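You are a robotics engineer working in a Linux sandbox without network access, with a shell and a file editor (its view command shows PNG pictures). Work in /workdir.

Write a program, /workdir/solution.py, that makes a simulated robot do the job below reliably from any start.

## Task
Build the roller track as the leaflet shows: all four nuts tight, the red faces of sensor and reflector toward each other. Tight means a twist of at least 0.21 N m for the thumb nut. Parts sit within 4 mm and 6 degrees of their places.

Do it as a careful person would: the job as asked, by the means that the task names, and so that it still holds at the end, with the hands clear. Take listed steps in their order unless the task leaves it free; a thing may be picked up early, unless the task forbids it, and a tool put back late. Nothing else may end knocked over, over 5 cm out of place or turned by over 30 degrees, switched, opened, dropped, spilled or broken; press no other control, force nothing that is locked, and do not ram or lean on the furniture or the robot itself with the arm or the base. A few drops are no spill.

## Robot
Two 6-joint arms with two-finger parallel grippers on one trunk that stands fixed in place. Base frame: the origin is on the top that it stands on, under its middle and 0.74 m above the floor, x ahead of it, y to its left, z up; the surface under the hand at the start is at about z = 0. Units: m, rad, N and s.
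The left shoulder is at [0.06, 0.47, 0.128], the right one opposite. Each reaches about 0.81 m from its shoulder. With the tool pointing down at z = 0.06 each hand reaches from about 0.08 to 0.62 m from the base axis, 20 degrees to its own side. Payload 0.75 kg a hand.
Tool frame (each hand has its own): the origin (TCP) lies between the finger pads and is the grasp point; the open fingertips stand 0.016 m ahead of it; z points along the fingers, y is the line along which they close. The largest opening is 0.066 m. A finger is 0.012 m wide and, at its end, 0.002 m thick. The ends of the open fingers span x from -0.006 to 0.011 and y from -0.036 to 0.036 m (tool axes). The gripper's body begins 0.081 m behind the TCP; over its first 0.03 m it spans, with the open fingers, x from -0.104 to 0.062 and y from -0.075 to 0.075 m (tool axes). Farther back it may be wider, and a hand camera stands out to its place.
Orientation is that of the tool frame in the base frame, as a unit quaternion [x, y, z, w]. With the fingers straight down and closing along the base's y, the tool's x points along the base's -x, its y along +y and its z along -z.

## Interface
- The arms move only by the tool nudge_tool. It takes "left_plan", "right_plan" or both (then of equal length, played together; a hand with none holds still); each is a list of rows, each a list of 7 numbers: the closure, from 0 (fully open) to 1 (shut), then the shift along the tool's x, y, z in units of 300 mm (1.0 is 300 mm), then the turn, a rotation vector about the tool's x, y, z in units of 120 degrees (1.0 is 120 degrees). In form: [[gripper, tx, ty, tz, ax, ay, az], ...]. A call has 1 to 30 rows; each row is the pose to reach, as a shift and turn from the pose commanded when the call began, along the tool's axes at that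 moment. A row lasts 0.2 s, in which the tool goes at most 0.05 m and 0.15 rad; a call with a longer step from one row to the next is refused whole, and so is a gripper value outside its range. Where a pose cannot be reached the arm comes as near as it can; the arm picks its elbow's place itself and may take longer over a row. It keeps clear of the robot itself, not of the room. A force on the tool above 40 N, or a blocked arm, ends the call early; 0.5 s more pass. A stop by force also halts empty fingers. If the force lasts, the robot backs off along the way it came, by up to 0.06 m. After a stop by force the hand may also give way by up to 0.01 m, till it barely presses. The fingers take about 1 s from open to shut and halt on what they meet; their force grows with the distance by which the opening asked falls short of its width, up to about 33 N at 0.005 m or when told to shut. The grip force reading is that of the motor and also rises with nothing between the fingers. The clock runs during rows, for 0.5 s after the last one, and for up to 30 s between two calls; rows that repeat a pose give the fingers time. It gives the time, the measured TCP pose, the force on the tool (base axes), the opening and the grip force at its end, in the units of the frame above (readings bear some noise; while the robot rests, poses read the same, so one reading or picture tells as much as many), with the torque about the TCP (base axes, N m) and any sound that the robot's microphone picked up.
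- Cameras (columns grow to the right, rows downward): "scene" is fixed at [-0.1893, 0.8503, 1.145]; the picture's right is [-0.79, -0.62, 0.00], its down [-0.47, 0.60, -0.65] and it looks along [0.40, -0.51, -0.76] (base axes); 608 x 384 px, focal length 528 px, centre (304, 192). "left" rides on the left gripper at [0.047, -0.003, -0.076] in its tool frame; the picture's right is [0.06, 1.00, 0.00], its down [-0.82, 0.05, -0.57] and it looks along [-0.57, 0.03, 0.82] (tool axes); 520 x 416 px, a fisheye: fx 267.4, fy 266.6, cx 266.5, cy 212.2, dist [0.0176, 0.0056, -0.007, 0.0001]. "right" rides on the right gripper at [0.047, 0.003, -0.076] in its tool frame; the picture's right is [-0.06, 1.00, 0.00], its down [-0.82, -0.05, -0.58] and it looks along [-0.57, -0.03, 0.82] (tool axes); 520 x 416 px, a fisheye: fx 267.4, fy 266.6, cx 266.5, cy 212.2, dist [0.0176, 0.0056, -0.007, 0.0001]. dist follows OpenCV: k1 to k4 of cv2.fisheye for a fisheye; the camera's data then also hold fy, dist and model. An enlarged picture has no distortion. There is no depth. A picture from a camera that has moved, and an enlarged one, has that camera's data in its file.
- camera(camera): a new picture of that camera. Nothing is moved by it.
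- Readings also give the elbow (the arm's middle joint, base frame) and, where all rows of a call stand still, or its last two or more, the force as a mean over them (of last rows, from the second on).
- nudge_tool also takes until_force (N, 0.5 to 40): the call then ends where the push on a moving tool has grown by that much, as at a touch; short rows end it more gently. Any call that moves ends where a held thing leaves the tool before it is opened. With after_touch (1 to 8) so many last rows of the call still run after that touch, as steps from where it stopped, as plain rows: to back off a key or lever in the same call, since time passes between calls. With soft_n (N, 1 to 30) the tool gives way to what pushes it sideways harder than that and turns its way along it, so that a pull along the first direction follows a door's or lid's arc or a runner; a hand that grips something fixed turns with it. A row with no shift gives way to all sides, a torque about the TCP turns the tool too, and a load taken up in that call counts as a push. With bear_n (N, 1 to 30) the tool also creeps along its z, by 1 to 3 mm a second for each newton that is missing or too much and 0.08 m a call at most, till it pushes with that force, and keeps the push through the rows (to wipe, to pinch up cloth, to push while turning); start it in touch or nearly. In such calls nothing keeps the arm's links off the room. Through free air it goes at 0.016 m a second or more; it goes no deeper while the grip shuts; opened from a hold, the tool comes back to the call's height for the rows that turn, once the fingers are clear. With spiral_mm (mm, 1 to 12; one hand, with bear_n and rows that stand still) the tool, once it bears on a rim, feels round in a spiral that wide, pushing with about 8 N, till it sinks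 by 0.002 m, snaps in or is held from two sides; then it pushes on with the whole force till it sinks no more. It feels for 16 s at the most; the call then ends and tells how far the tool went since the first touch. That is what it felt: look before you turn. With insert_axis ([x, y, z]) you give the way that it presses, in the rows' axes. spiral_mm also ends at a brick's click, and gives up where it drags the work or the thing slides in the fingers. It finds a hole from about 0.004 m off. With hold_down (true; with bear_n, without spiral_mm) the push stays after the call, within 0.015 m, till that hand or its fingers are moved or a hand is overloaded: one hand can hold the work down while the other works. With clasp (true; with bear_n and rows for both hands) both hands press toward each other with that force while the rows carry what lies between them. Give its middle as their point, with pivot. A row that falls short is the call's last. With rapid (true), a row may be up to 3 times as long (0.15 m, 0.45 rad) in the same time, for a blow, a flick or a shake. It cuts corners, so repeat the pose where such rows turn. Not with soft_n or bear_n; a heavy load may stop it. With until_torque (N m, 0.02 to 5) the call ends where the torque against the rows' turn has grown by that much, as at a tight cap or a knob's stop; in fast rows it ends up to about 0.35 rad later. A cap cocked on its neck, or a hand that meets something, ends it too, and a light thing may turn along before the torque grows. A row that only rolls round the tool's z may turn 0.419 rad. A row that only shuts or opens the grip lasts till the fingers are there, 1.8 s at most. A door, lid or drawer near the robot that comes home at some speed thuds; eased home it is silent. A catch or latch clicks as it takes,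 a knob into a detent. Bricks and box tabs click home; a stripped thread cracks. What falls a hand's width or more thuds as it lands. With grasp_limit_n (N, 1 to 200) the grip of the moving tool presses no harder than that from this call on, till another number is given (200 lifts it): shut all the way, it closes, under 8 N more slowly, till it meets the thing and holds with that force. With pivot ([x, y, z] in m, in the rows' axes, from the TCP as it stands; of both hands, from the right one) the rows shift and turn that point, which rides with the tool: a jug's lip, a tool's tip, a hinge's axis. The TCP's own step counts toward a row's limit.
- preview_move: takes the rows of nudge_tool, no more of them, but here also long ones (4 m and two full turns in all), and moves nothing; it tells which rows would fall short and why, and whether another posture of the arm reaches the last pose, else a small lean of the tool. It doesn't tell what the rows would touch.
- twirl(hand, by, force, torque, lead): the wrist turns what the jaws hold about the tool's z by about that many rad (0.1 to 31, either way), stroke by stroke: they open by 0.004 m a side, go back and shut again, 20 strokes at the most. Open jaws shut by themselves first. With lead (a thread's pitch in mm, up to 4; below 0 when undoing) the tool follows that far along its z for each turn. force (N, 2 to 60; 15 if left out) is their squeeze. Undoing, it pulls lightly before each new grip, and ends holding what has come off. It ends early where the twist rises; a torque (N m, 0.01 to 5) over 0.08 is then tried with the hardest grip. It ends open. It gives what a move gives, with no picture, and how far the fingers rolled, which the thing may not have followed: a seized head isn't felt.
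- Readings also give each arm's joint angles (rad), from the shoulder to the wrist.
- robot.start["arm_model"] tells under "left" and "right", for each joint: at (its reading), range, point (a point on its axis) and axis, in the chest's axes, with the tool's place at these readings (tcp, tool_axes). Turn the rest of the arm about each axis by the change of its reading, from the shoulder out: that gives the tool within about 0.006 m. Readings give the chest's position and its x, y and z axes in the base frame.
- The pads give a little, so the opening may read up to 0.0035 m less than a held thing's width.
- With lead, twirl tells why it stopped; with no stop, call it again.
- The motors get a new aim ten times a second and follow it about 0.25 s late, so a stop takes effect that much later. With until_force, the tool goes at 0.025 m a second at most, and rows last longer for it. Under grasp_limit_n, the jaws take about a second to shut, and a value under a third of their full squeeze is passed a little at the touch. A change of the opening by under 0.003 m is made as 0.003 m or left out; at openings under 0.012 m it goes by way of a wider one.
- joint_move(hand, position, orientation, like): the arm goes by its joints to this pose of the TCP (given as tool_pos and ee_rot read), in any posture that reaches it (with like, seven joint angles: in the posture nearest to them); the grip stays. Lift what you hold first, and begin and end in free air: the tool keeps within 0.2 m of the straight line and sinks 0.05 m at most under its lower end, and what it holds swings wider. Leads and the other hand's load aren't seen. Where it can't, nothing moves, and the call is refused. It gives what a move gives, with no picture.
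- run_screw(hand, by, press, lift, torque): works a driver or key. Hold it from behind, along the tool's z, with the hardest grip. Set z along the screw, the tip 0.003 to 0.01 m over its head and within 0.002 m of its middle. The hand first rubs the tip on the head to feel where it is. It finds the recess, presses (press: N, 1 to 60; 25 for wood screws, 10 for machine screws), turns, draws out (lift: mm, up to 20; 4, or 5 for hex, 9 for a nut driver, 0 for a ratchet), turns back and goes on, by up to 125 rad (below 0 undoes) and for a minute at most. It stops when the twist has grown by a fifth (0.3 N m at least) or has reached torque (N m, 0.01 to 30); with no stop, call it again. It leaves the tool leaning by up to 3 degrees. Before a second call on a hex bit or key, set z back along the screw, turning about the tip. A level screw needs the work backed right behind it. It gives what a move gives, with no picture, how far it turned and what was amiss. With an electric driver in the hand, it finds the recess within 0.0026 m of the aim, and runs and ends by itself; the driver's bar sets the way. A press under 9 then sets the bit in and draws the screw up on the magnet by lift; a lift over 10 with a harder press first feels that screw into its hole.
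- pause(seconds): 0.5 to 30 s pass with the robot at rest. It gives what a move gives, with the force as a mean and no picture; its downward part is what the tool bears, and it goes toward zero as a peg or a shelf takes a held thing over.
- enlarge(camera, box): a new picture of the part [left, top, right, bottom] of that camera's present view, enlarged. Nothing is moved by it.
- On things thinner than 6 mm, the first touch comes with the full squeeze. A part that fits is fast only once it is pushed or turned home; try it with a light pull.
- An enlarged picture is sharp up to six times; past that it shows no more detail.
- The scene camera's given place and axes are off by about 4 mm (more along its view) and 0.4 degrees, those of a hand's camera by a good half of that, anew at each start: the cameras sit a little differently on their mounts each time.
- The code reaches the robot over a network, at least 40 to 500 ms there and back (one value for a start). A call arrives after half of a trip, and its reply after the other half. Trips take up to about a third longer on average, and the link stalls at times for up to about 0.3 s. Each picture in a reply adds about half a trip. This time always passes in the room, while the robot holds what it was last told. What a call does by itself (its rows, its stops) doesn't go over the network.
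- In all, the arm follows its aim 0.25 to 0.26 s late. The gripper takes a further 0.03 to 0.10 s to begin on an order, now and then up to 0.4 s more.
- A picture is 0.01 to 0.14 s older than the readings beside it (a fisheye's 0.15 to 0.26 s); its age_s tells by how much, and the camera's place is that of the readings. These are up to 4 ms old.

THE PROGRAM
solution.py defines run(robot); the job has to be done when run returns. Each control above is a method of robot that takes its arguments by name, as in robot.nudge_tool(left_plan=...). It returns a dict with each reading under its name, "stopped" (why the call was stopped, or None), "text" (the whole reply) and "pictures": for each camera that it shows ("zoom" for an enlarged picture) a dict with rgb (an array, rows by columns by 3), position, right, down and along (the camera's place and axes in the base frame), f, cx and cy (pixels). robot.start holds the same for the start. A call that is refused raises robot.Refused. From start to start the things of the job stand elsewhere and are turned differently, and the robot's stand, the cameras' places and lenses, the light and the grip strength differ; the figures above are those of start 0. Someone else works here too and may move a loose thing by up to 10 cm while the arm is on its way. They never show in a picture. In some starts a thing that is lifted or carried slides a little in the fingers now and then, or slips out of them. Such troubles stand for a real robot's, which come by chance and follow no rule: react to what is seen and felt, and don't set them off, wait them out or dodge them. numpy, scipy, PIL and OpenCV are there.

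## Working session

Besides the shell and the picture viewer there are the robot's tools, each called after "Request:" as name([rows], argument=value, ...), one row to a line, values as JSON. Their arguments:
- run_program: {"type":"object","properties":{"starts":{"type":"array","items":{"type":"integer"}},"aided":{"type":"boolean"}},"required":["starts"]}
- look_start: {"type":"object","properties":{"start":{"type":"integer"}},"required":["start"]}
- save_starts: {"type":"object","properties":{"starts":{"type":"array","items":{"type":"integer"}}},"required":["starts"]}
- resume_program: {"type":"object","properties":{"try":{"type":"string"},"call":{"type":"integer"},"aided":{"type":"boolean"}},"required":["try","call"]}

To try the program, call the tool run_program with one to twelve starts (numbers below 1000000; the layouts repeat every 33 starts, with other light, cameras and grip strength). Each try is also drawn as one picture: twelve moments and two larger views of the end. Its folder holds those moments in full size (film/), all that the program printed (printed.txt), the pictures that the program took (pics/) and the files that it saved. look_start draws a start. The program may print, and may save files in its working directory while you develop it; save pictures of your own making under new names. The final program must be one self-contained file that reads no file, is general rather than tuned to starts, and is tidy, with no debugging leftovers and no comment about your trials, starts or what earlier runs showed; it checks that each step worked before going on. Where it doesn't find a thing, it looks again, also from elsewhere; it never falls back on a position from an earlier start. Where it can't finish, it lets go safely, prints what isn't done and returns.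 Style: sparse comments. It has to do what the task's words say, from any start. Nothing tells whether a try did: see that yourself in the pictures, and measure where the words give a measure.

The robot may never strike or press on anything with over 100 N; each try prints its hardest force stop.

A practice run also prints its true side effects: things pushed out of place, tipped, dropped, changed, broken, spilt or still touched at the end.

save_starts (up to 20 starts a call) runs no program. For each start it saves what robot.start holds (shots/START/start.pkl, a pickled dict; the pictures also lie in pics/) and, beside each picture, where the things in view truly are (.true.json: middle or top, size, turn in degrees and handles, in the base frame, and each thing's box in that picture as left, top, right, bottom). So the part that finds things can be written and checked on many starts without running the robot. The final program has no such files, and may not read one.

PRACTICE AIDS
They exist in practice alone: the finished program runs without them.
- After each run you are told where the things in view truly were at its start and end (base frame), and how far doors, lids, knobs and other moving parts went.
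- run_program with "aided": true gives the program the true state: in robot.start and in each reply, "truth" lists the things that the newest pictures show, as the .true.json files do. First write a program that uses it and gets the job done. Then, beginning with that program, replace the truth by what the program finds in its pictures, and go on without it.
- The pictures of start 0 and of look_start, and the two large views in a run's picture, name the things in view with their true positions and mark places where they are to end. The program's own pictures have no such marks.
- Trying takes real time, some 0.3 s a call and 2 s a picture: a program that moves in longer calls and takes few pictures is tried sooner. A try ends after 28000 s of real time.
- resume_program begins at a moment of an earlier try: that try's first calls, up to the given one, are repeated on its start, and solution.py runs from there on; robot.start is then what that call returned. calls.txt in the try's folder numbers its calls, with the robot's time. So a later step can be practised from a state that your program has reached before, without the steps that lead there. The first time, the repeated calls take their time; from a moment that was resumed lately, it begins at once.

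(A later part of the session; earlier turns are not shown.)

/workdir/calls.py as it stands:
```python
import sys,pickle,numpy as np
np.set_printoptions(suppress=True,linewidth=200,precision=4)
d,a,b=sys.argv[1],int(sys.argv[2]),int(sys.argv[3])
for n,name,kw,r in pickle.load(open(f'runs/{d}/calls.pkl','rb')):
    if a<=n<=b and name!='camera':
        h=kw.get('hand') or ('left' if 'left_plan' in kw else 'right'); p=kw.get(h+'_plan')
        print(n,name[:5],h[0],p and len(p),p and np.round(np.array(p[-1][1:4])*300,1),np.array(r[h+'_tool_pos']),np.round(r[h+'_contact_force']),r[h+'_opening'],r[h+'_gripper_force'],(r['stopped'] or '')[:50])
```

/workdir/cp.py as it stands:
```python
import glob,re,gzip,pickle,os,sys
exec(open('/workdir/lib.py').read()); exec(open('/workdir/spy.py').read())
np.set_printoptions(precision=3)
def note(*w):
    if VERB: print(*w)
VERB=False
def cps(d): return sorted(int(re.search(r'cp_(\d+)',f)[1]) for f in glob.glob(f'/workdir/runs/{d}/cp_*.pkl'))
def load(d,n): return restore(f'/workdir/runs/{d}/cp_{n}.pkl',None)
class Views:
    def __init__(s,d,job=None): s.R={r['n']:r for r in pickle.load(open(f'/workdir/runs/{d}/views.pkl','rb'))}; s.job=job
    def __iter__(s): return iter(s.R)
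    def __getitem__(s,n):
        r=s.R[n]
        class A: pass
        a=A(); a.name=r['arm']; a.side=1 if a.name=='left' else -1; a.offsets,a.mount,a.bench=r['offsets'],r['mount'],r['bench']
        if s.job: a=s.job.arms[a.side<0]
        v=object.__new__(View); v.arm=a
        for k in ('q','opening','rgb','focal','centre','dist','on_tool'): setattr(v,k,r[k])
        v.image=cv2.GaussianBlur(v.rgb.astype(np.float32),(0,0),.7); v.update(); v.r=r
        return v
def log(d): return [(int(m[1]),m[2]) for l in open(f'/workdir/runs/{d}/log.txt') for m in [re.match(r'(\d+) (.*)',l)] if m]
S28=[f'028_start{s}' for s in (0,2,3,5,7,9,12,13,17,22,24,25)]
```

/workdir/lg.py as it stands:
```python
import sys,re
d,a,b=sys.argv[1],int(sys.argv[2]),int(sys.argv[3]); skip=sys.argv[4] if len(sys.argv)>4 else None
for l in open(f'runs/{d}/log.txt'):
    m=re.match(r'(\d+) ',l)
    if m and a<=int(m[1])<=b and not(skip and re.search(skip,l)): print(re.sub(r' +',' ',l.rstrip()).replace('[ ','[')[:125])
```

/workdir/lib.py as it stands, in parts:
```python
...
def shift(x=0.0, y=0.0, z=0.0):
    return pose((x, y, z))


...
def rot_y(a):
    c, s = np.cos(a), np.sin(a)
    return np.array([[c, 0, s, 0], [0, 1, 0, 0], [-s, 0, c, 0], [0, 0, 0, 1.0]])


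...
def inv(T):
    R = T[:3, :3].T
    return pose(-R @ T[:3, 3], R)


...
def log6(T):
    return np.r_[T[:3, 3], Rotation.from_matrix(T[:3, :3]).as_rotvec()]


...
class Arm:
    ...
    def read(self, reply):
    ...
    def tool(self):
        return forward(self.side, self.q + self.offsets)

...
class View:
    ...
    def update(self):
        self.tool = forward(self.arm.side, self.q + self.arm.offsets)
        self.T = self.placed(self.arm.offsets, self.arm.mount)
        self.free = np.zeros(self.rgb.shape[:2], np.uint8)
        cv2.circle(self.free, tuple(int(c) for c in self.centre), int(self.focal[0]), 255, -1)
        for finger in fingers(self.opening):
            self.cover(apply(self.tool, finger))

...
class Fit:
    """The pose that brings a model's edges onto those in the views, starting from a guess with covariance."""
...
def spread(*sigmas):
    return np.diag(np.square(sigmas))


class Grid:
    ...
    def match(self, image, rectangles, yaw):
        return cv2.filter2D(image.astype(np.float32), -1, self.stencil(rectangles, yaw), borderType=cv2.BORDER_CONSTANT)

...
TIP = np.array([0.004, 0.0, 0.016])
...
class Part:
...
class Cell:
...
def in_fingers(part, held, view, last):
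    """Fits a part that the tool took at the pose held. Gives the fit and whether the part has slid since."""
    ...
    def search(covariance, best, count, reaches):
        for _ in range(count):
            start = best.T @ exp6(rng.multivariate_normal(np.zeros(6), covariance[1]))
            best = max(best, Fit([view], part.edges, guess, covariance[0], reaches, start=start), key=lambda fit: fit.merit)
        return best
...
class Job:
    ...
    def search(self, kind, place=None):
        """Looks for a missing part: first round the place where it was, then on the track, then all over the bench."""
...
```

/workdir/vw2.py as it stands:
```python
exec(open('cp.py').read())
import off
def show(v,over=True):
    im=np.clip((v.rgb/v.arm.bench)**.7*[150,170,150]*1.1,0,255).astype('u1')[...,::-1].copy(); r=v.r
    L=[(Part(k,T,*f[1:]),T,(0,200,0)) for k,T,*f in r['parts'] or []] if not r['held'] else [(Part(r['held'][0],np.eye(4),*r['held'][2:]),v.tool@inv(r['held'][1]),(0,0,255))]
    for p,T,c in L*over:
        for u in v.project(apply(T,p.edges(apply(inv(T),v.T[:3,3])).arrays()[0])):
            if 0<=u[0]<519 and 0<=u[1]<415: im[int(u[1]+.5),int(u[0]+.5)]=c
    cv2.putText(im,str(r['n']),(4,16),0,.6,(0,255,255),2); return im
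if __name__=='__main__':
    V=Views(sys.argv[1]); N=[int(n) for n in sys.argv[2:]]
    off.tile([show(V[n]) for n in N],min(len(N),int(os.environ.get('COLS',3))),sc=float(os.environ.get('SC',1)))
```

```bash
cd /workdir && cat > t115.py <<'E'
import re,glob,sys
rows=[]
for f in sorted(glob.glob('runs/0[34]*/log.txt')):
    L=open(f).read().split('\n')
    for i,l in enumerate(L):
        if 'pull up' in l:
            v=[float(x) for x in re.findall(r'-?\d+\.?\d*(?:e-?\d+)?',l.split('pull up')[1])]
            if len(v)<6: continue
            nxt=' | '.join(x[:70] for x in L[i+1:i+2])
            rows.append((v[2],v[5],f.split('/')[1],l.split()[0],nxt))
print(len(rows))
for r in sorted(rows):
    if (r[0]>5 and r[1]<-8.5) or (r[0]<7.5 and r[1]>-14): print(r)
E
python t115.py; python calls.py 047_start71 428 448 | cut -c1-200; echo; python lg.py 047_start75 440 475 | cut -c1-200; python lg.py 047_start76 850 892 | cut -c1-200
```

```text
563
(0.0, -13.3, '033_start16', '429', '434 confirm nut 60 0.6 0.89 True [  0.1  -0.8   5.3   0.  -18.3  76.8]')
(0.1, -12.0, '047_start77', '770', '774 confirm nut 55 0.74 0.89 True [ -0.5   2.    3.9  -6.4  24.1 661.1')
(0.4, -11.7, '039_start35', '642', '646 confirm nut 58 0.67 0.72 False [ -0.2  -0.7   0.2  -0.2  -0.1 471.')
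(0.5, -13.6, '045_start62', '421', '426 confirm nut 55 0.89 0.92 False [-0.6  0.2  0.4  0.1 -0.  87.4]')
(2.1, 3.3, '039_start44', '820', '822 in hand nut 52 0.95  [ 0.7 -0.4  0.4 -9.  -5.3  0.2]')
(5.4, -24.5, '032_start3', '417', '422 confirm nut 55 0.82 0.91 False [-0.9 -0.   0.3 -0.   0.1 60.6]')
(5.4, -22.0, '033_start16', '737', '742 confirm nut 56 0.88 0.89 False [ -0.9  -0.7   0.2  -0.2  -0.  103.')
(5.6, -6.6, '042_start51', '561', '564 in hand nut 47 0.79 SLID [ -2.5  -0.3   0.3   0.7 204.6   1.7]')
(5.7, -21.3, '047_start72', '430', '435 confirm nut 55 0.7 0.85 True [ -1.8   0.1   3.4  -0.1 -13.8  70.7]')
(5.7, -20.8, '039_start41', '536', '541 confirm nut 55 0.63 0.72 False [ 0.3 -0.5  0.2 -0.1 -0.2 43.5]')
(5.8, -6.1, '033_start10', '441', '446 confirm nut 55 0.0 0.03 False [ 0.  0.  0. -0. -0.  0.]')
(6.0, -7.3, '047_start82', '527', '530 in hand nut 46 0.77  [-0.1  0.1 -0.3 -0.9 13.3  0.3]')
(6.2, -7.1, '032_start0', '576', '578 in hand nut 47 0.87  [ 0.7 -0.1 -0.4 -6.1 -0.9 -0.8]')
(6.2, -6.2, '034_start30', '478', '481 in hand nut 46 0.84  [-0.   0.3  0.   0.6 -7.  -1.4]')
(6.3, -5.6, '047_start74', '591', '594 in hand nut 47 0.92  [-0.3  0.5 -0.2 -2.1 -2.6  0.5]')
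(6.8, -7.2, '042_start55', '429', '431 in hand nut 47 0.74  [ 0.3 -0.2 -0.6  3.9  0.4 -2.1]')
(6.9, -7.4, '045_start62', '410', '413 in hand nut 46 0.75  [ 0.1 -0.  -0.1  0.7 -0.9 -0.3]')
(7.0, -7.5, '047_start82', '505', '508 in hand nut 46 0.79 SLID [ -2.1  -0.3   1.5  -0.1 185.5   5.1]')
(7.1, -8.0, '045_start59', '529', '532 in hand nut 45 0.81  [ 0.2  0.3 -0.2  1.2  0.2  1. ]')
(7.1, -7.2, '042_start49', '651', '654 in hand nut 48 0.99  [  0.2  -0.5   0.7   0.7 -17.7  -0.1]')
(7.1, -6.6, '039_start36', '844', '847 in hand nut 51 0.96  [ 0.3  0.1  0.1 16.1 -9.4  1. ]')
(7.1, -5.0, '047_start74', '569', '572 in hand nut 47 0.86  [-0.1  0.5 -0.4 -2.2 -4.   1. ]')
(7.2, -18.9, '047_start71', '429', '431 in hand nut 47 0.85 SLID [  1.4  -0.   -6.5  -5.5 -44.5   4.9]')
(7.2, -7.7, '039_start47', '725', '728 in hand nut 46 0.54 SLID [ -2.    0.4   1.   -1.  138.5   5.3]')
(7.2, -7.6, '032_start0', '566', '568 in hand nut 49 0.91  [ 0.8 -0.2 -0.3 -6.9 -1.2 -0.9]')
(7.2, -6.4, '045_start63', '475', '478 in hand nut 46 0.9  [ -0.2   0.3   0.   -0.6 -10.6   0. ]')
(7.3, -7.9, '034_start7', '413', '415 in hand nut 50 0.94  [-0.3  0.1  0.2 -9.9  6.2 -1.4]')
(7.3, -7.5, '047_start82', '516', '519 in hand nut 46 0.76  [-0.1  0.  -0.3 -0.2  6.1  0. ]')
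(7.3, -6.4, '034_start30', '489', '492 in hand nut 47 0.85  [-0.5  0.4 -0.2  0.7 -5.4 -2. ]')
(7.3, -6.2, '033_start10', '565', '568 in hand nut 46 0.83  [ 0.1  0.1 -0.1  0.1 -1.4 -1.1]')
(7.4, -7.5, '032_start3', '845', '848 in hand nut 49 0.84  [-0.1 -0.3  0.1  3.5 -5.5  1.1]')
(7.4, -7.3, '032_start8', '717', '720 in hand nut 46 0.73 SLID [  -0.8   -1.7   -0.4 -157.    91.3   -5.')
(7.4, -6.8, '033_start23', '536', '539 in hand nut 46 0.79  [ 0.1  0.1 -0.  -0.8 -1.4 -0.7]')
(9.3, -10.2, '042_start57', '603', '604 ! nudge_tool stopped in row 22 (right hand): the held thing left t')
428 nudge r 17 [-2.9 -2.9 -4.2] [ 0.4363 -0.0254  0.0986] [-13. -19.  -3.] 0.0307 21.4 
429 nudge r 4 [ -7.1   0.7 -28.6] [ 0.4346 -0.0254  0.1058] [-10. -16. -19.] 0.0307 21.8 
430 nudge r 26 [-1.8 -5.   8.6] [ 0.4378 -0.0302  0.1034] [-18. -17. -17.] 0.0306 22.1 
432 nudge r 6 [  0.6  -1.6 -11.3] [ 0.4458 -0.0339  0.118 ] [-4. -5. -0.] 0.0 17.4 stopped in row 4 (right hand): the held thing left
433 nudge r 7 [-2.3  8.3 17.2] [ 0.4468 -0.0346  0.1077] [4. 3. 9.] 0.0 17.3 
434 nudge r 2 [0. 0. 0.] [ 0.4501 -0.036   0.1077] [15. 12. 11.] 0.0419 0.1 
435 nudge r 4 [-1.1 -1.6 -5.3] [ 0.4387 -0.0297  0.1062] [-15. -15.  -4.] 0.0427 0.2 
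436 nudge r 4 [ -1.7  18.6 -13.1] [ 0.4314 -0.0356  0.1044] [15. 14. -3.] 0.0434 2.0 
437 nudge r 4 [5.8 7.5 0.7] [ 0.4253 -0.0452  0.1021] [10.  7. -4.] 0.0433 1.3 
438 nudge r 4 [8.9 7.2 1.4] [ 0.4124 -0.0476  0.1004] [13. 13. -2.] 0.0428 0.5 
439 nudge r 4 [ 3.6 11.7  2. ] [ 0.3966 -0.0494  0.0996] [12. 13. -1.] 0.0427 0.1 
440 nudge r 4 [ 1.9 15.5  2.2] [ 0.3815 -0.0507  0.099 ] [11. 14. -3.] 0.0427 0.0 
441 nudge r 4 [ 1.3 14.3  2.4] [ 0.3667 -0.0519  0.0992] [15. 18.  0.] 0.0427 0.1 
442 nudge r 4 [-7.7  6.7 13.1] [ 0.3556 -0.0478  0.1014] [-12. -16.  -4.] 0.0427 0.1 
443 nudge r 4 [  3.9  19.6 -10.6] [ 0.3404 -0.0509  0.1021] [11. 14. -2.] 0.0427 0.0 
444 nudge r 4 [ 1.7 15.3  3.1] [ 0.3271 -0.0541  0.1038] [14. 20. -1.] 0.0427 0.1 
445 nudge r 4 [ 2.1 13.3  2.2] [ 0.3134 -0.0563  0.1069] [ 8. 12. -3.] 0.0427 0.1 
446 nudge r 4 [ 0.9 14.   1.2] [ 0.2997 -0.0598  0.1111] [ 6. 10. -3.] 0.0427 0.0 
447 nudge r 18 [-12.2 -92.4 -86.7] [ 0.4082 -0.0164  0.1542] [13. 19.  4.] 0.0658 0.0 
448 nudge r 21 [ 117.8 -452.8   27.1] [ 0.5234 -0.4695  0.1259] [-1.  0.  3.] 0.0658 0.1 

442 in hand strip 89 0.98 [0.1 -0.3 1.3 1. -17.4 0.6]
446 in hand strip 89 0.95 [0.1 -0.3 1.3 0.6 -13.6 1.5]
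446 plate 32 1.0 [0.4 -0.1 0. ]
450 above [0.5 0.1 3.4 0.5 0.2 4. ]
452 in hand strip 89 0.96 [0.3 -0.3 0.8 1.2 -28. -1.6]
452 plate 81 0.63 [0.3 -0.3 0.1]
452 level 0.007 [-0.7 1.5 4.2 -0.7 1.5 2.4] [0.4 -2.7 16.5]
454 in hand strip 89 0.89 [0.3 -0.3 0.9 1. -30.8 -1.1]
454 plate 80 0.69 [0.2 -0. 0.2]
454 level 0.007 [-0.9 2. 3.9 -0.9 1.6 2.7] [-0.8 -4.2 21. ]
456 in hand strip 89 0.89 [0.2 -0.2 1. 0.2 -30.5 1.7]
456 plate 81 0.84 [0.1 -0.2 0.3]
456 level 0.007 [-1.5 2.2 3.2 -1.5 2.2 3.4] [0.4 -2.7 25.2]
457 ! nudge_tool stopped in row 6 (right hand): the force on the tool passed its limit at 40 N (the readings are from after t
459 in hand strip 89 0.96 SLID [-0.8 -0. 3.2 -0.4 -49.7 3.5]
459 plate 31 1.0 [0.4 -0.1 -0.1]
463 above [-1. -0.8 2.9 -1. -1. 4.1]
465 in hand strip 90 0.97 [-0. 0.1 -1. -0.3 -6.9 -3.4]
465 plate 30 1.0 [0.4 -0.2 -0. ]
465 level 0.007 [0.1 -0.2 -0.4 0.1 -0.3 -1.1] [0.8 -0.6 3. ]
467 in hand strip 89 0.98 [-0.1 -0. -0.4 0.5 -9.9 -4.2]
467 plate 79 0.64 [0.2 -0.2 0.1]
467 level 0.017 [0.6 0.2 1.3 0.7 -0.1 -1.9] [2. -0.3 3.8]
469 in hand strip 89 0.77 [-0. -0.2 0.3 1.4 -3. -3.7]
469 plate 85 1.0 [0.1 -0.3 0.5]
469 level 0.08 [-0.3 0.5 2.1 -0.3 0.6 2.3] [0. -2.4 15. ]
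470 in hand strip 89 0.8 [-0. -0.2 0.3 1.8 -1.7 -3.9]
470 plate 85 1.0 [0. -0.3 0.4]
472 in hand strip 89 0.78 [0. -0.3 0.2 1.9 -5.6 -4.3]
472 plate 83 0.98 [-0. -0.2 0.4]
472 settle [99.8 0.4 1.2 -100.2 0.7 1.4] [0.5 -1.1 12. ]
850 pull [0. 3. 2. 10. 0. 6. 9. 14. 29. 24. 26. 38. 42.]
850 stroke 0.91 0.38 0.0304 [-3.6 4.3 1.9] [0.5 -0.4 0.8]
852 turned 35.90927844092993
855 == right nut -> nut 4 2.6 tilt 8
859 refine nut 55 0.54 0.54 [0.2 0.4 0.4 0.1 -0. -3.7]
861 refine nut 55 0.41 0.41 [0.4 -0.7 0.5 -0. -0. 2.2]
861 wide 55 0.41 [0.2 -0.6 0.1 0.1 0. 2. ]
864 grip [3. -0.5 0.6 2.6 2.2 3.5] [2.7 -0.5 1. 5.5 0.4 3.2] 0.0315
867 in hand nut 48 0.16 [0.2 0. -0.1 -0.2 2.3 -0. ]
870 in hand nut 49 0.22 [-0.2 0.1 -0. -0.3 -2.8 -0.2]
870 plate 51 0.95 [-0.2 0. -0.1]
874 above [-1.4 0.6 5.3 -1.4 0.5 5.5]
876 in hand nut 48 0.2 [0. 0.2 0.1 0. -3.1 0.1]
876 plate 47 0.97 [-0.3 0. -0.1]
876 level 0.005 [-5.4 0.2 6.7 -5.4 0. 7.3] [2. 5.2 12.2]
878 pull up [-1.7 0.5 9.8] [0.6 0.8 -6.7]
881 in hand nut 49 0.24 [-0.1 -0.1 0.2 0.3 -1.9 -0.1]
881 plate 51 0.98 [-0.6 0. -0. ]
885 above [-2. -1.5 4.9 -2. -1.6 5.2]
887 in hand nut 49 0.16 [-0.1 0. 0.2 0.3 -2.2 0. ]
887 plate 46 0.96 [-0.3 -0. 0. ]
887 level 0.005 [-5.4 -2.5 6.4 -5.3 -2.7 7.2] [2.8 7.1 13.5]
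889 pull up [-0.5 0.5 8.7] [1.1 1. -7.4]
892 in hand nut 48 0.22 [-0.2 0.3 0.2 -0.2 6.2 0.1]
892 plate 52 0.96 [-0.4 0. 0. ]
```

```bash
cd /workdir && COLS=3 SC=1 timeout 200 python vw2.py 047_start76 861 867 876 887 909 932; ls -la v/a.png
```

```text
-rw-r--r-- 1 agent agent 1887955 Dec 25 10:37 v/a.png
```

View /workdir/v/a.png

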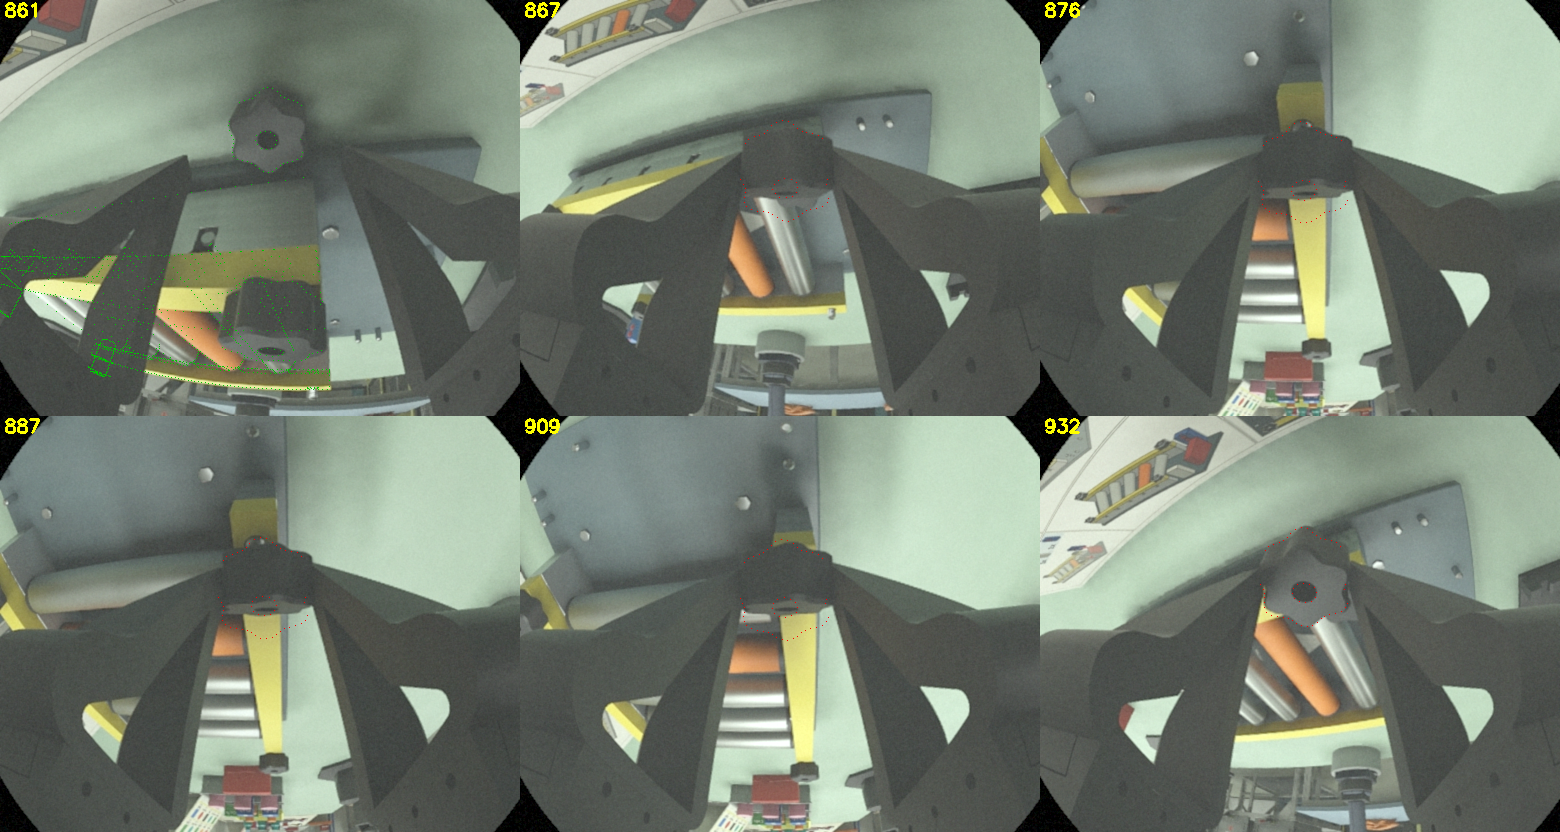

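```bash
cd /workdir && cat > t116.py <<'E'
import re,glob,collections
low=collections.defaultdict(list); big=[]
tot=collections.Counter()
for f in sorted(glob.glob('runs/04[257]*/log.txt')+glob.glob('runs/039*/log.txt')):
    L=open(f).read().split('\n'); prev=''
    for i,l in enumerate(L):
        m=re.match(r'(\d+) in hand ([a-z ]+) (\d+) ([\d.]+) (SLID)? *\[(.*)\]',l)
        if m:
            n,k,seen,sc,sl,v=m.groups(); v=[float(x) for x in v.split()]
            tot[k]+=1
            if float(sc)<=0.35: low[(f.split('/')[1],k)].append((int(n),float(sc)))
            if abs(v[4])>150 or abs(v[3])>100 or abs(v[0])>8 or abs(v[2])>8: big.append((f.split('/')[1],n,k,sc,v,'after grip' if ' grip ' in prev else ''))
        prev=l
print(tot)
for k,v in low.items(): print(k,v[:12])
for b in big: print(b)
E
python t116.py
```

```text
Counter({'roller': 1174, 'nut': 1090, 'strip': 943, 'rail': 884, 'end stop': 377, 'sensor': 360, 'reflector': 337, 'brake roller': 275})
('039_start35', 'nut') [(615, 0.29), (617, 0.26), (774, 0.21), (780, 0.22), (785, 0.17), (791, 0.25)]
('039_start36', 'rail') [(169, 0.33)]
('039_start36', 'reflector') [(1319, 0.31)]
('039_start37', 'reflector') [(1102, 0.29)]
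('039_start38', 'nut') [(799, 0.3), (805, 0.3), (810, 0.29), (816, 0.33)]
('039_start41', 'reflector') [(1047, 0.31), (1055, 0.2), (1057, 0.16)]
('039_start44', 'nut') [(465, 0.18), (467, 0.18)]
('042_start39', 'roller') [(264, 0.3)]
('042_start39', 'reflector') [(1137, 0.34)]
('042_start40', 'roller') [(280, 0.31)]
('042_start48', 'reflector') [(1076, 0.31), (1084, 0.3), (1086, 0.25)]
('042_start50', 'reflector') [(1246, 0.28), (1248, 0.25)]
('042_start51', 'nut') [(868, 0.35), (879, 0.35)]
('042_start51', 'reflector') [(1145, 0.1)]
('042_start57', 'nut') [(758, 0.26)]
('042_start57', 'reflector') [(1196, 0.35)]
('045_start58', 'reflector') [(1206, 0.34)]
('045_start60', 'reflector') [(1205, 0.34)]
('045_start62', 'roller') [(70, 0.24), (72, 0.07)]
('045_start63', 'rail') [(120, 0.21)]
('045_start63', 'nut') [(860, 0.3), (866, 0.34), (871, 0.26), (877, 0.31), (882, 0.25), (888, 0.31), (893, 0.28), (899, 0.26), (904, 0.28), (910, 0.34)]
('045_start64', 'reflector') [(1143, 0.34)]
('045_start69', 'reflector') [(1200, 0.3)]
('047_start71', 'nut') [(506, 0.14)]
('047_start74', 'reflector') [(1140, 0.35), (1148, 0.28), (1150, 0.22)]
('047_start76', 'nut') [(867, 0.16), (870, 0.22), (876, 0.2), (881, 0.24), (887, 0.16), (892, 0.22), (898, 0.24), (903, 0.2), (916, 0.35)]
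('047_start79', 'nut') [(467, 0.34)]
('047_start81', 'reflector') [(1084, 0.3), (1092, 0.33), (1094, 0.3)]
('047_start82', 'sensor') [(978, 0.33)]
('039_start34', '1019', 'nut', '0.7', [-1.5, 0.1, 1.6, -2.5, 174.6, 10.5], '')
('039_start37', '1053', 'sensor', '0.84', [0.4, -0.8, -13.7, -13.2, -8.0, -17.3], 'after grip')
('039_start37', '1100', 'reflector', '0.51', [-12.0, -1.2, -2.9, -30.3, 217.2, -31.8], 'after grip')
('039_start37', '1104', 'reflector', '0.78', [8.7, -0.8, 6.8, -16.3, -224.9, -23.9], '')
('039_start42', '815', 'nut', '0.95', [-2.7, -0.3, 0.8, 0.5, 205.3, -2.9], '')
('039_start44', '1227', 'sensor', '0.86', [-2.5, -0.6, -18.4, -2.8, 68.4, 18.5], 'after grip')
('039_start44', '1252', 'sensor', '0.7', [-1.1, 0.3, -15.5, -5.8, 13.6, -8.3], '')
('042_start48', '323', 'roller', '0.75', [-4.2, 0.8, -3.2, -0.0, 174.3, 2.0], '')
('042_start48', '1028', 'sensor', '0.9', [0.9, -1.0, -25.9, -14.1, -10.2, -26.6], 'after grip')
('042_start51', '564', 'nut', '0.79', [-2.5, -0.3, 0.3, 0.7, 204.6, 1.7], '')
('042_start51', '763', 'nut', '0.57', [-1.6, 0.2, 0.7, -1.0, 189.5, 0.3], '')
('042_start53', '264', 'brake roller', '0.74', [-2.7, -0.1, 8.8, 0.0, 249.2, 1.5], 'after grip')
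('042_start55', '1116', 'sensor', '0.91', [-0.9, 0.5, -19.4, 5.0, 19.4, -25.3], 'after grip')
('042_start56', '648', 'nut', '0.78', [-2.3, -0.4, 1.4, -0.1, 187.4, 14.4], '')
('045_start59', '527', 'nut', '0.75', [0.7, -2.5, 0.3, -122.5, -75.0, 4.0], '')
('045_start59', '689', 'nut', '0.63', [-1.0, 0.0, 2.0, 0.8, 150.1, 8.6], '')
('045_start70', '555', 'nut', '0.82', [-2.0, -0.5, 0.9, 1.0, 182.9, 20.1], '')
('047_start71', '1251', 'nut', '0.67', [-2.2, -0.2, 1.3, -3.6, 176.4, 24.1], '')
('047_start76', '909', 'nut', '0.64', [5.6, -0.2, -1.9, -4.1, -636.2, -17.1], '')
('047_start76', '1272', 'reflector', '0.93', [0.6, 7.1, 0.3, 105.9, -39.6, 8.4], 'after grip')
('047_start77', '163', 'rail', '0.87', [5.4, -0.2, -16.3, 9.8, -42.6, -5.5], '')
('047_start78', '212', 'roller', '0.66', [-3.8, -0.1, -3.6, 0.0, 202.7, 8.2], 'after grip')
('047_start79', '158', 'rail', '0.82', [-7.6, -0.5, -9.1, -8.1, 362.1, 5.6], 'after grip')
('047_start82', '508', 'nut', '0.79', [-2.1, -0.3, 1.5, -0.1, 185.5, 5.1], '')
```

```bash
cd /workdir && cat cp.py && cat > t117.py <<'E'
exec(open('cp.py').read())
import sys
cases={'047_start76':[867,870,876,887,903,916,932,935],'039_start35':[615,617,774,785],'039_start38':[799,810],'039_start44':[465,467],'045_start63':[860,871,893],'047_start71':[506],'047_start79':[467],'042_start57':[758]}
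for d,ns in cases.items():
    c=[x for x in cps(d) if x<=ns[0]][-1]
    job=load(d,c); V=Views(d,job)
    for n in ns:
        v=V[n]; kind,held,lie=v.rec['held'] if hasattr(v,'rec') else v.held
        part=Part('nut',np.eye(4))
        tips = held @ shift(*TIP)
        A = np.zeros((6, 6)); A[:3, :3] = A[3:, 3:] = tips[:3, :3]; A[:3, 3:] = np.cross(np.eye(3), tips[:3, 3]) @ tips[:3, :3]
        cov=A@spread(0.003,0.0007,0.003,0.02,0.15,0.06)@A.T+spread(*[1e-5]*6)
        f0,sl=in_fingers(part,held,v,held)
        out=[]
        for a in (-0.9,-0.6,-0.3,0,0.3,0.6,0.9):
            f=Fit([v],part.edges,v.tool@shift(*TIP)@rot_y(a)@shift(*-TIP)@inv(held),cov,(14,9,6,4,2.5))
            out.append('%.2f/%.0f(%.2f)'%(f.score,f.merit,log6(held@inv(v.tool)@f.T)[4]))
        print(d,n,'%.2f/%.0f'%(f0.score,f0.merit),sl,'|',*out)
    del V
E
timeout 550 python t117.py
```

```text
import glob,re,gzip,pickle,os,sys
exec(open('/workdir/lib.py').read()); exec(open('/workdir/spy.py').read())
np.set_printoptions(precision=3)
def note(*w):
    if VERB: print(*w)
VERB=False
def cps(d): return sorted(int(re.search(r'cp_(\d+)',f)[1]) for f in glob.glob(f'/workdir/runs/{d}/cp_*.pkl'))
def load(d,n): return restore(f'/workdir/runs/{d}/cp_{n}.pkl',None)
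class Views:
    def __init__(s,d,job=None): s.R={r['n']:r for r in pickle.load(open(f'/workdir/runs/{d}/views.pkl','rb'))}; s.job=job
    def __iter__(s): return iter(s.R)
    def __getitem__(s,n):
        r=s.R[n]
        class A: pass
        a=A(); a.name=r['arm']; a.side=1 if a.name=='left' else -1; a.offsets,a.mount,a.bench=r['offsets'],r['mount'],r['bench']
        if s.job: a=s.job.arms[a.side<0]
        v=object.__new__(View); v.arm=a
        for k in ('q','opening','rgb','focal','centre','dist','on_tool'): setattr(v,k,r[k])
        v.image=cv2.GaussianBlur(v.rgb.astype(np.float32),(0,0),.7); v.update(); v.r=r
        return v
def log(d): return [(int(m[1]),m[2]) for l in open(f'/workdir/runs/{d}/log.txt') for m in [re.match(r'(\d+) (.*)',l)] if m]
S28=[f'028_start{s}' for s in (0,2,3,5,7,9,12,13,17,22,24,25)]Traceback (most recent call last):
  File "/workdir/t117.py", line 8, in <module>
    v=V[n]; kind,held,lie=v.rec['held'] if hasattr(v,'rec') else v.held
                                                                 ^^^^^^
AttributeError: 'View' object has no attribute 'held'
```

```bash
cd /workdir && sed -i "s/v.rec\['held'\] if hasattr(v,'rec') else v.held/v.r['held']/" t117.py && timeout 550 python t117.py
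```

```text
047_start76 867 0.16/-2 False | 0.20/-0(0.97) 0.17/-1(0.58) 0.12/-4(0.25) 0.16/-2(0.03) 0.18/-1(-0.33) 0.50/14(-0.65) 0.28/-1(-0.79)
047_start76 870 0.22/1 False | 0.20/-0(0.86) 0.23/1(0.59) 0.21/0(0.20) 0.22/1(-0.05) 0.32/6(-0.37) 0.54/15(-0.66) 0.21/-0(-0.98)
047_start76 876 0.20/-0 False | 0.17/-2(0.88) 0.17/-2(0.59) 0.20/-0(0.25) 0.25/2(-0.03) 0.28/4(-0.40) 0.53/15(-0.65) 0.24/1(-0.98)
047_start76 887 0.16/-2 False | 0.19/-1(0.81) 0.21/0(0.60) 0.17/-2(0.28) 0.19/-1(-0.06) 0.27/3(-0.35) 0.59/17(-0.65) 0.25/1(-0.98)
047_start76 903 0.20/-0 False | 0.23/1(0.84) 0.20/-0(0.60) 0.30/4(0.31) 0.25/2(-0.06) 0.30/5(-0.40) 0.55/15(-0.66) 0.23/0(-0.98)
047_start76 916 0.35/8 False | 0.09/-5(0.91) 0.07/-6(0.57) 0.29/4(0.10) 0.36/9(-0.03) 0.38/8(-0.05) 0.08/-6(-0.56) 0.06/-7(-0.85)
047_start76 932 0.46/13 False | 0.26/3(1.00) 0.28/3(0.58) 0.47/11(0.05) 0.47/13(0.03) 0.40/9(-0.21) 0.28/3(-0.55) 0.28/2(-0.78)
047_start76 935 0.53/15 False | 0.32/6(0.93) 0.30/4(0.59) 0.58/16(0.03) 0.62/19(-0.00) 0.62/17(-0.03) 0.28/2(-0.40) 0.22/-1(-0.80)
039_start35 615 0.29/4 False | 0.24/2(-0.46) 0.23/1(-0.30) 0.22/1(-0.14) 0.35/6(0.04) 0.27/3(0.14) 0.19/-1(0.22) 0.02/-7(0.44)
039_start35 617 0.26/3 False | 0.15/-3(-0.47) 0.23/1(-0.29) 0.23/1(-0.14) 0.26/3(0.04) 0.25/2(0.15) 0.19/-1(0.22) 0.04/-6(0.44)
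039_start35 774 0.18/-1 False | 0.17/-2(-0.89) 0.12/-4(-0.59) 0.20/-0(-0.31) 0.18/-1(-0.02) 0.17/-2(0.31) 0.20/-0(0.54) 0.12/-3(0.90)
039_start35 785 0.23/1 False | 0.16/-3(-0.86) 0.14/-3(-0.58) 0.17/-1(-0.27) 0.22/1(0.01) 0.16/-2(0.26) 0.07/-6(0.56) 0.09/-4(0.86)
039_start38 799 0.30/5 False | 0.15/-3(-0.89) 0.14/-3(-0.60) 0.20/-0(-0.26) 0.30/4(-0.00) 0.26/2(0.23) 0.13/-4(0.48) 0.10/-5(0.91)
039_start38 810 0.27/3 False | 0.16/-2(-0.86) 0.14/-3(-0.54) 0.23/1(-0.26) 0.29/4(0.02) 0.26/2(0.19) 0.12/-4(0.57) 0.01/-8(0.89)
039_start44 465 0.21/0 False | 0.16/-2(-0.86) 0.27/2(-0.57) 0.15/-2(-0.31) 0.24/2(-0.02) 0.27/3(0.38) 0.23/2(0.56) 0.22/2(0.81)
039_start44 467 0.14/-3 False | 0.16/-2(-0.87) 0.15/-2(-0.55) 0.20/-0(-0.29) 0.19/-1(-0.01) 0.18/-1(0.28) 0.22/1(0.56) 0.21/0(0.88)
045_start63 860 0.29/4 False | 0.22/1(-0.95) 0.04/-7(-0.60) 0.18/-1(-0.28) 0.29/4(-0.02) 0.28/3(0.29) 0.21/0(0.55) 0.19/0(0.90)
045_start63 871 0.26/2 False | 0.22/1(-0.94) 0.12/-4(-0.57) 0.18/-1(-0.29) 0.24/2(-0.00) 0.27/3(0.27) 0.20/0(0.56) 0.15/-2(0.90)
045_start63 893 0.28/3 False | 0.28/3(-0.94) 0.08/-5(-0.59) 0.18/-1(-0.29) 0.33/5(-0.02) 0.28/3(0.29) 0.27/3(0.55) 0.20/0(0.89)
047_start71 506 0.14/-3 False | 0.13/-3(-0.43) 0.10/-5(-0.29) 0.14/-3(-0.13) 0.16/-2(0.00) 0.25/2(0.15) 0.21/-3(0.28) 0.28/3(0.49)
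047_start79 467 0.34/7 False | 0.24/2(-0.93) 0.27/2(-0.69) 0.28/3(-0.24) 0.35/7(-0.01) 0.24/2(0.25) 0.20/-0(0.55) 0.17/-0(0.90)
042_start57 758 0.23/1 False | 0.20/-0(-0.92) 0.14/-3(-0.61) 0.16/-2(-0.31) 0.32/5(-0.08) 0.16/-2(0.34) 0.18/-1(0.59) 0.19/-0(0.78)
```

```bash
cd /workdir && cat > t118.py <<'E'
import re,glob,numpy as np,pickle,collections
R=[]
for f in sorted(glob.glob('runs/04[57]*/log.txt')):
    L=open(f).read().split('\n'); res=[]; pulls=[]; base=[]
    for l in L:
        if re.search(r'\d+ +screw',l): pulls=[]; base=[]
        if re.search(r' pull \[',l): pulls.append([float(x) for x in l.split('[')[1].rstrip(']').split()])
        if ' turned ' in l and pulls:
            p=np.array(pulls[-1]); held=np.minimum(p[1:],p[:-1]).max()
            res.append(int(held))
    print(f.split('/')[1],res)
snd=collections.Counter()
for f in sorted(glob.glob('runs/047*/calls.pkl')):
    for n,name,kw,r in pickle.load(open(f,'rb')):
        for k in r:
            if 'sound' in k or 'heard' in k: snd[(k,re.sub(r'[\d.]+','#',str(r[k]))[:80])]+=1
print(snd.most_common(12))
E
timeout 500 python t118.py
```

```text
045_start58 [39, 36, 42, 41, 47, 36, 40, 41]
045_start59 [41, 36, 41, 38, 41, 42, 38, 40]
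045_start60 [46, 39, 38, 38, 43, 38, 38, 43]
045_start61 [39, 37, 42, 38, 41, 49, 40, 36]
045_start62 [39, 36, 39, 37, 53, 38, 37, 43]
045_start63 [41, 37, 36, 41, 41, 41, 43, 38]
045_start64 [41, 36, 44, 40, 42, 37, 45, 39]
045_start66 [37, 40, 40, 37, 41, 48, 38, 41]
045_start67 [38, 37, 40, 42, 42, 42, 41, 46]
045_start68 []
045_start69 [36, 39, 42, 39, 39, 47, 39, 44]
045_start70 [36, 36, 37, 38, 39, 39, 39, 38]
047_start71 [42, 43, 41, 42, 40, 43, 43, 39, 36, 49, 37, 37]
047_start72 [40, 38, 37, 47, 37, 40, 38, 43]
047_start73 [40, 38, 39, 42, 39, 41, 36, 39]
047_start74 [39, 37, 36, 40, 46, 52, 47, 43]
047_start75 [36, 38, 36, 40, 42, 43, 39, 45]
047_start76 [37, 38, 38, 36, 43, 43, 44, 37]
047_start77 [39, 42, 37, 40, 41, 43, 37, 39]
047_start78 [39, 37, 38, 42, 43, 45, 40, 44]
047_start79 [37, 38, 38, 40, 42, 45, 40, 37]
047_start80 [41, 39, 37, 36, 40, 40, 36, 39]
047_start81 [38, 38, 39, 41, 38, 41, 44, 36]
047_start82 [40, 36, 36, 40, 44, 44, 40, 38]
[]
```

```bash
cd /workdir && cat > t119.py <<'E'
import re,glob,pickle,collections
snd=collections.Counter(); keys=collections.Counter()
for f in sorted(glob.glob('runs/04[57]*/calls.pkl')):
    for n,name,kw,r in pickle.load(open(f,'rb')):
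        keys.update(r.keys())
        for l in r.get('text','').split('\n'):
            if re.search('thud|click|crack|sound|hear',l): snd[(f.split('/')[1],n,l[:100])]+=1
print(keys); 
for k in list(snd)[:40]: print(k)
E
timeout 500 python t119.py
```

```text
Counter({'stopped': 29121, 'text': 29121, 'time_s': 23504, 'left_tool_pos': 23504, 'left_ee_rot': 23504, 'left_contact_force': 23504, 'left_moment': 23504, 'left_opening': 23504, 'left_gripper_force': 23504, 'left_joint angles': 23504, 'left_elbow': 23504, 'right_tool_pos': 23504, 'right_ee_rot': 23504, 'right_contact_force': 23504, 'right_moment': 23504, 'right_opening': 23504, 'right_gripper_force': 23504, 'right_joint angles': 23504, 'right_elbow': 23504, 'chest position': 23504, 'chest axes': 23504, "right joints allow a turn about the tool's z of": 12802, 'left_mean force': 11620, 'right_mean force': 11620, "left joints allow a turn about the tool's z of": 10702, 'taken': 5617, 'stops so far': 790, 'stopped in row 4 (left hand)': 9, 'right hand out of reach, approached as far as the arm can': 8, 'stopped in row 3 (left hand)': 7, 'the right tool went since the first touch': 7, 'stopped in row 2 (right hand)': 7, 'stopped in row 4 (right hand)': 5, 'stopped in row 14 (left hand)': 5, 'stopped in row 14 (right hand)': 5, 'left hand out of reach, approached as far as the arm can': 4, 'stopped in row 16 (right hand)': 4, 'stopped in row 19 (right hand)': 3, 'stopped in row 15 (left hand)': 3, 'stopped in row 12 (right hand)': 3, 'stopped in row 16 (left hand)': 3, 'stopped in row 15 (right hand)': 2, 'stopped in row 18 (left hand)': 2, 'stopped in row 19 (left hand)': 2, 'stopped in row 17 (left hand)': 2, 'stopped in row 11 (right hand)': 2, 'stopped in row 6 (right hand)': 2, 'stopped in row 12 (left hand)': 2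, 'stopped in row 5 (left hand)': 1, 'stopped in row 20 (right hand)': 1, 'stopped in row 3 (right hand)': 1, 'the left tool went since the first touch': 1, 'stopped in row 2 (left hand)': 1, 'stopped in row 25 (left hand)': 1, 'stopped in row 5 (right hand)': 1, 'stopped in row 1 (left hand)': 1, 'stopped in row 8 (left hand)': 1, 'stopped in row 10 (right hand)': 1, 'stopped in row 17 (right hand)': 1, 'stopped in row 28 (right hand)': 1, 'stopped in row 9 (right hand)': 1, 'stopped in row 25 (right hand)': 1, 'stopped in row 18 (right hand)': 1, 'stopped in row 22 (left hand)': 1, 'stopped in row 6 (left hand)': 1, 'stopped in row 7 (left hand)': 1})
```

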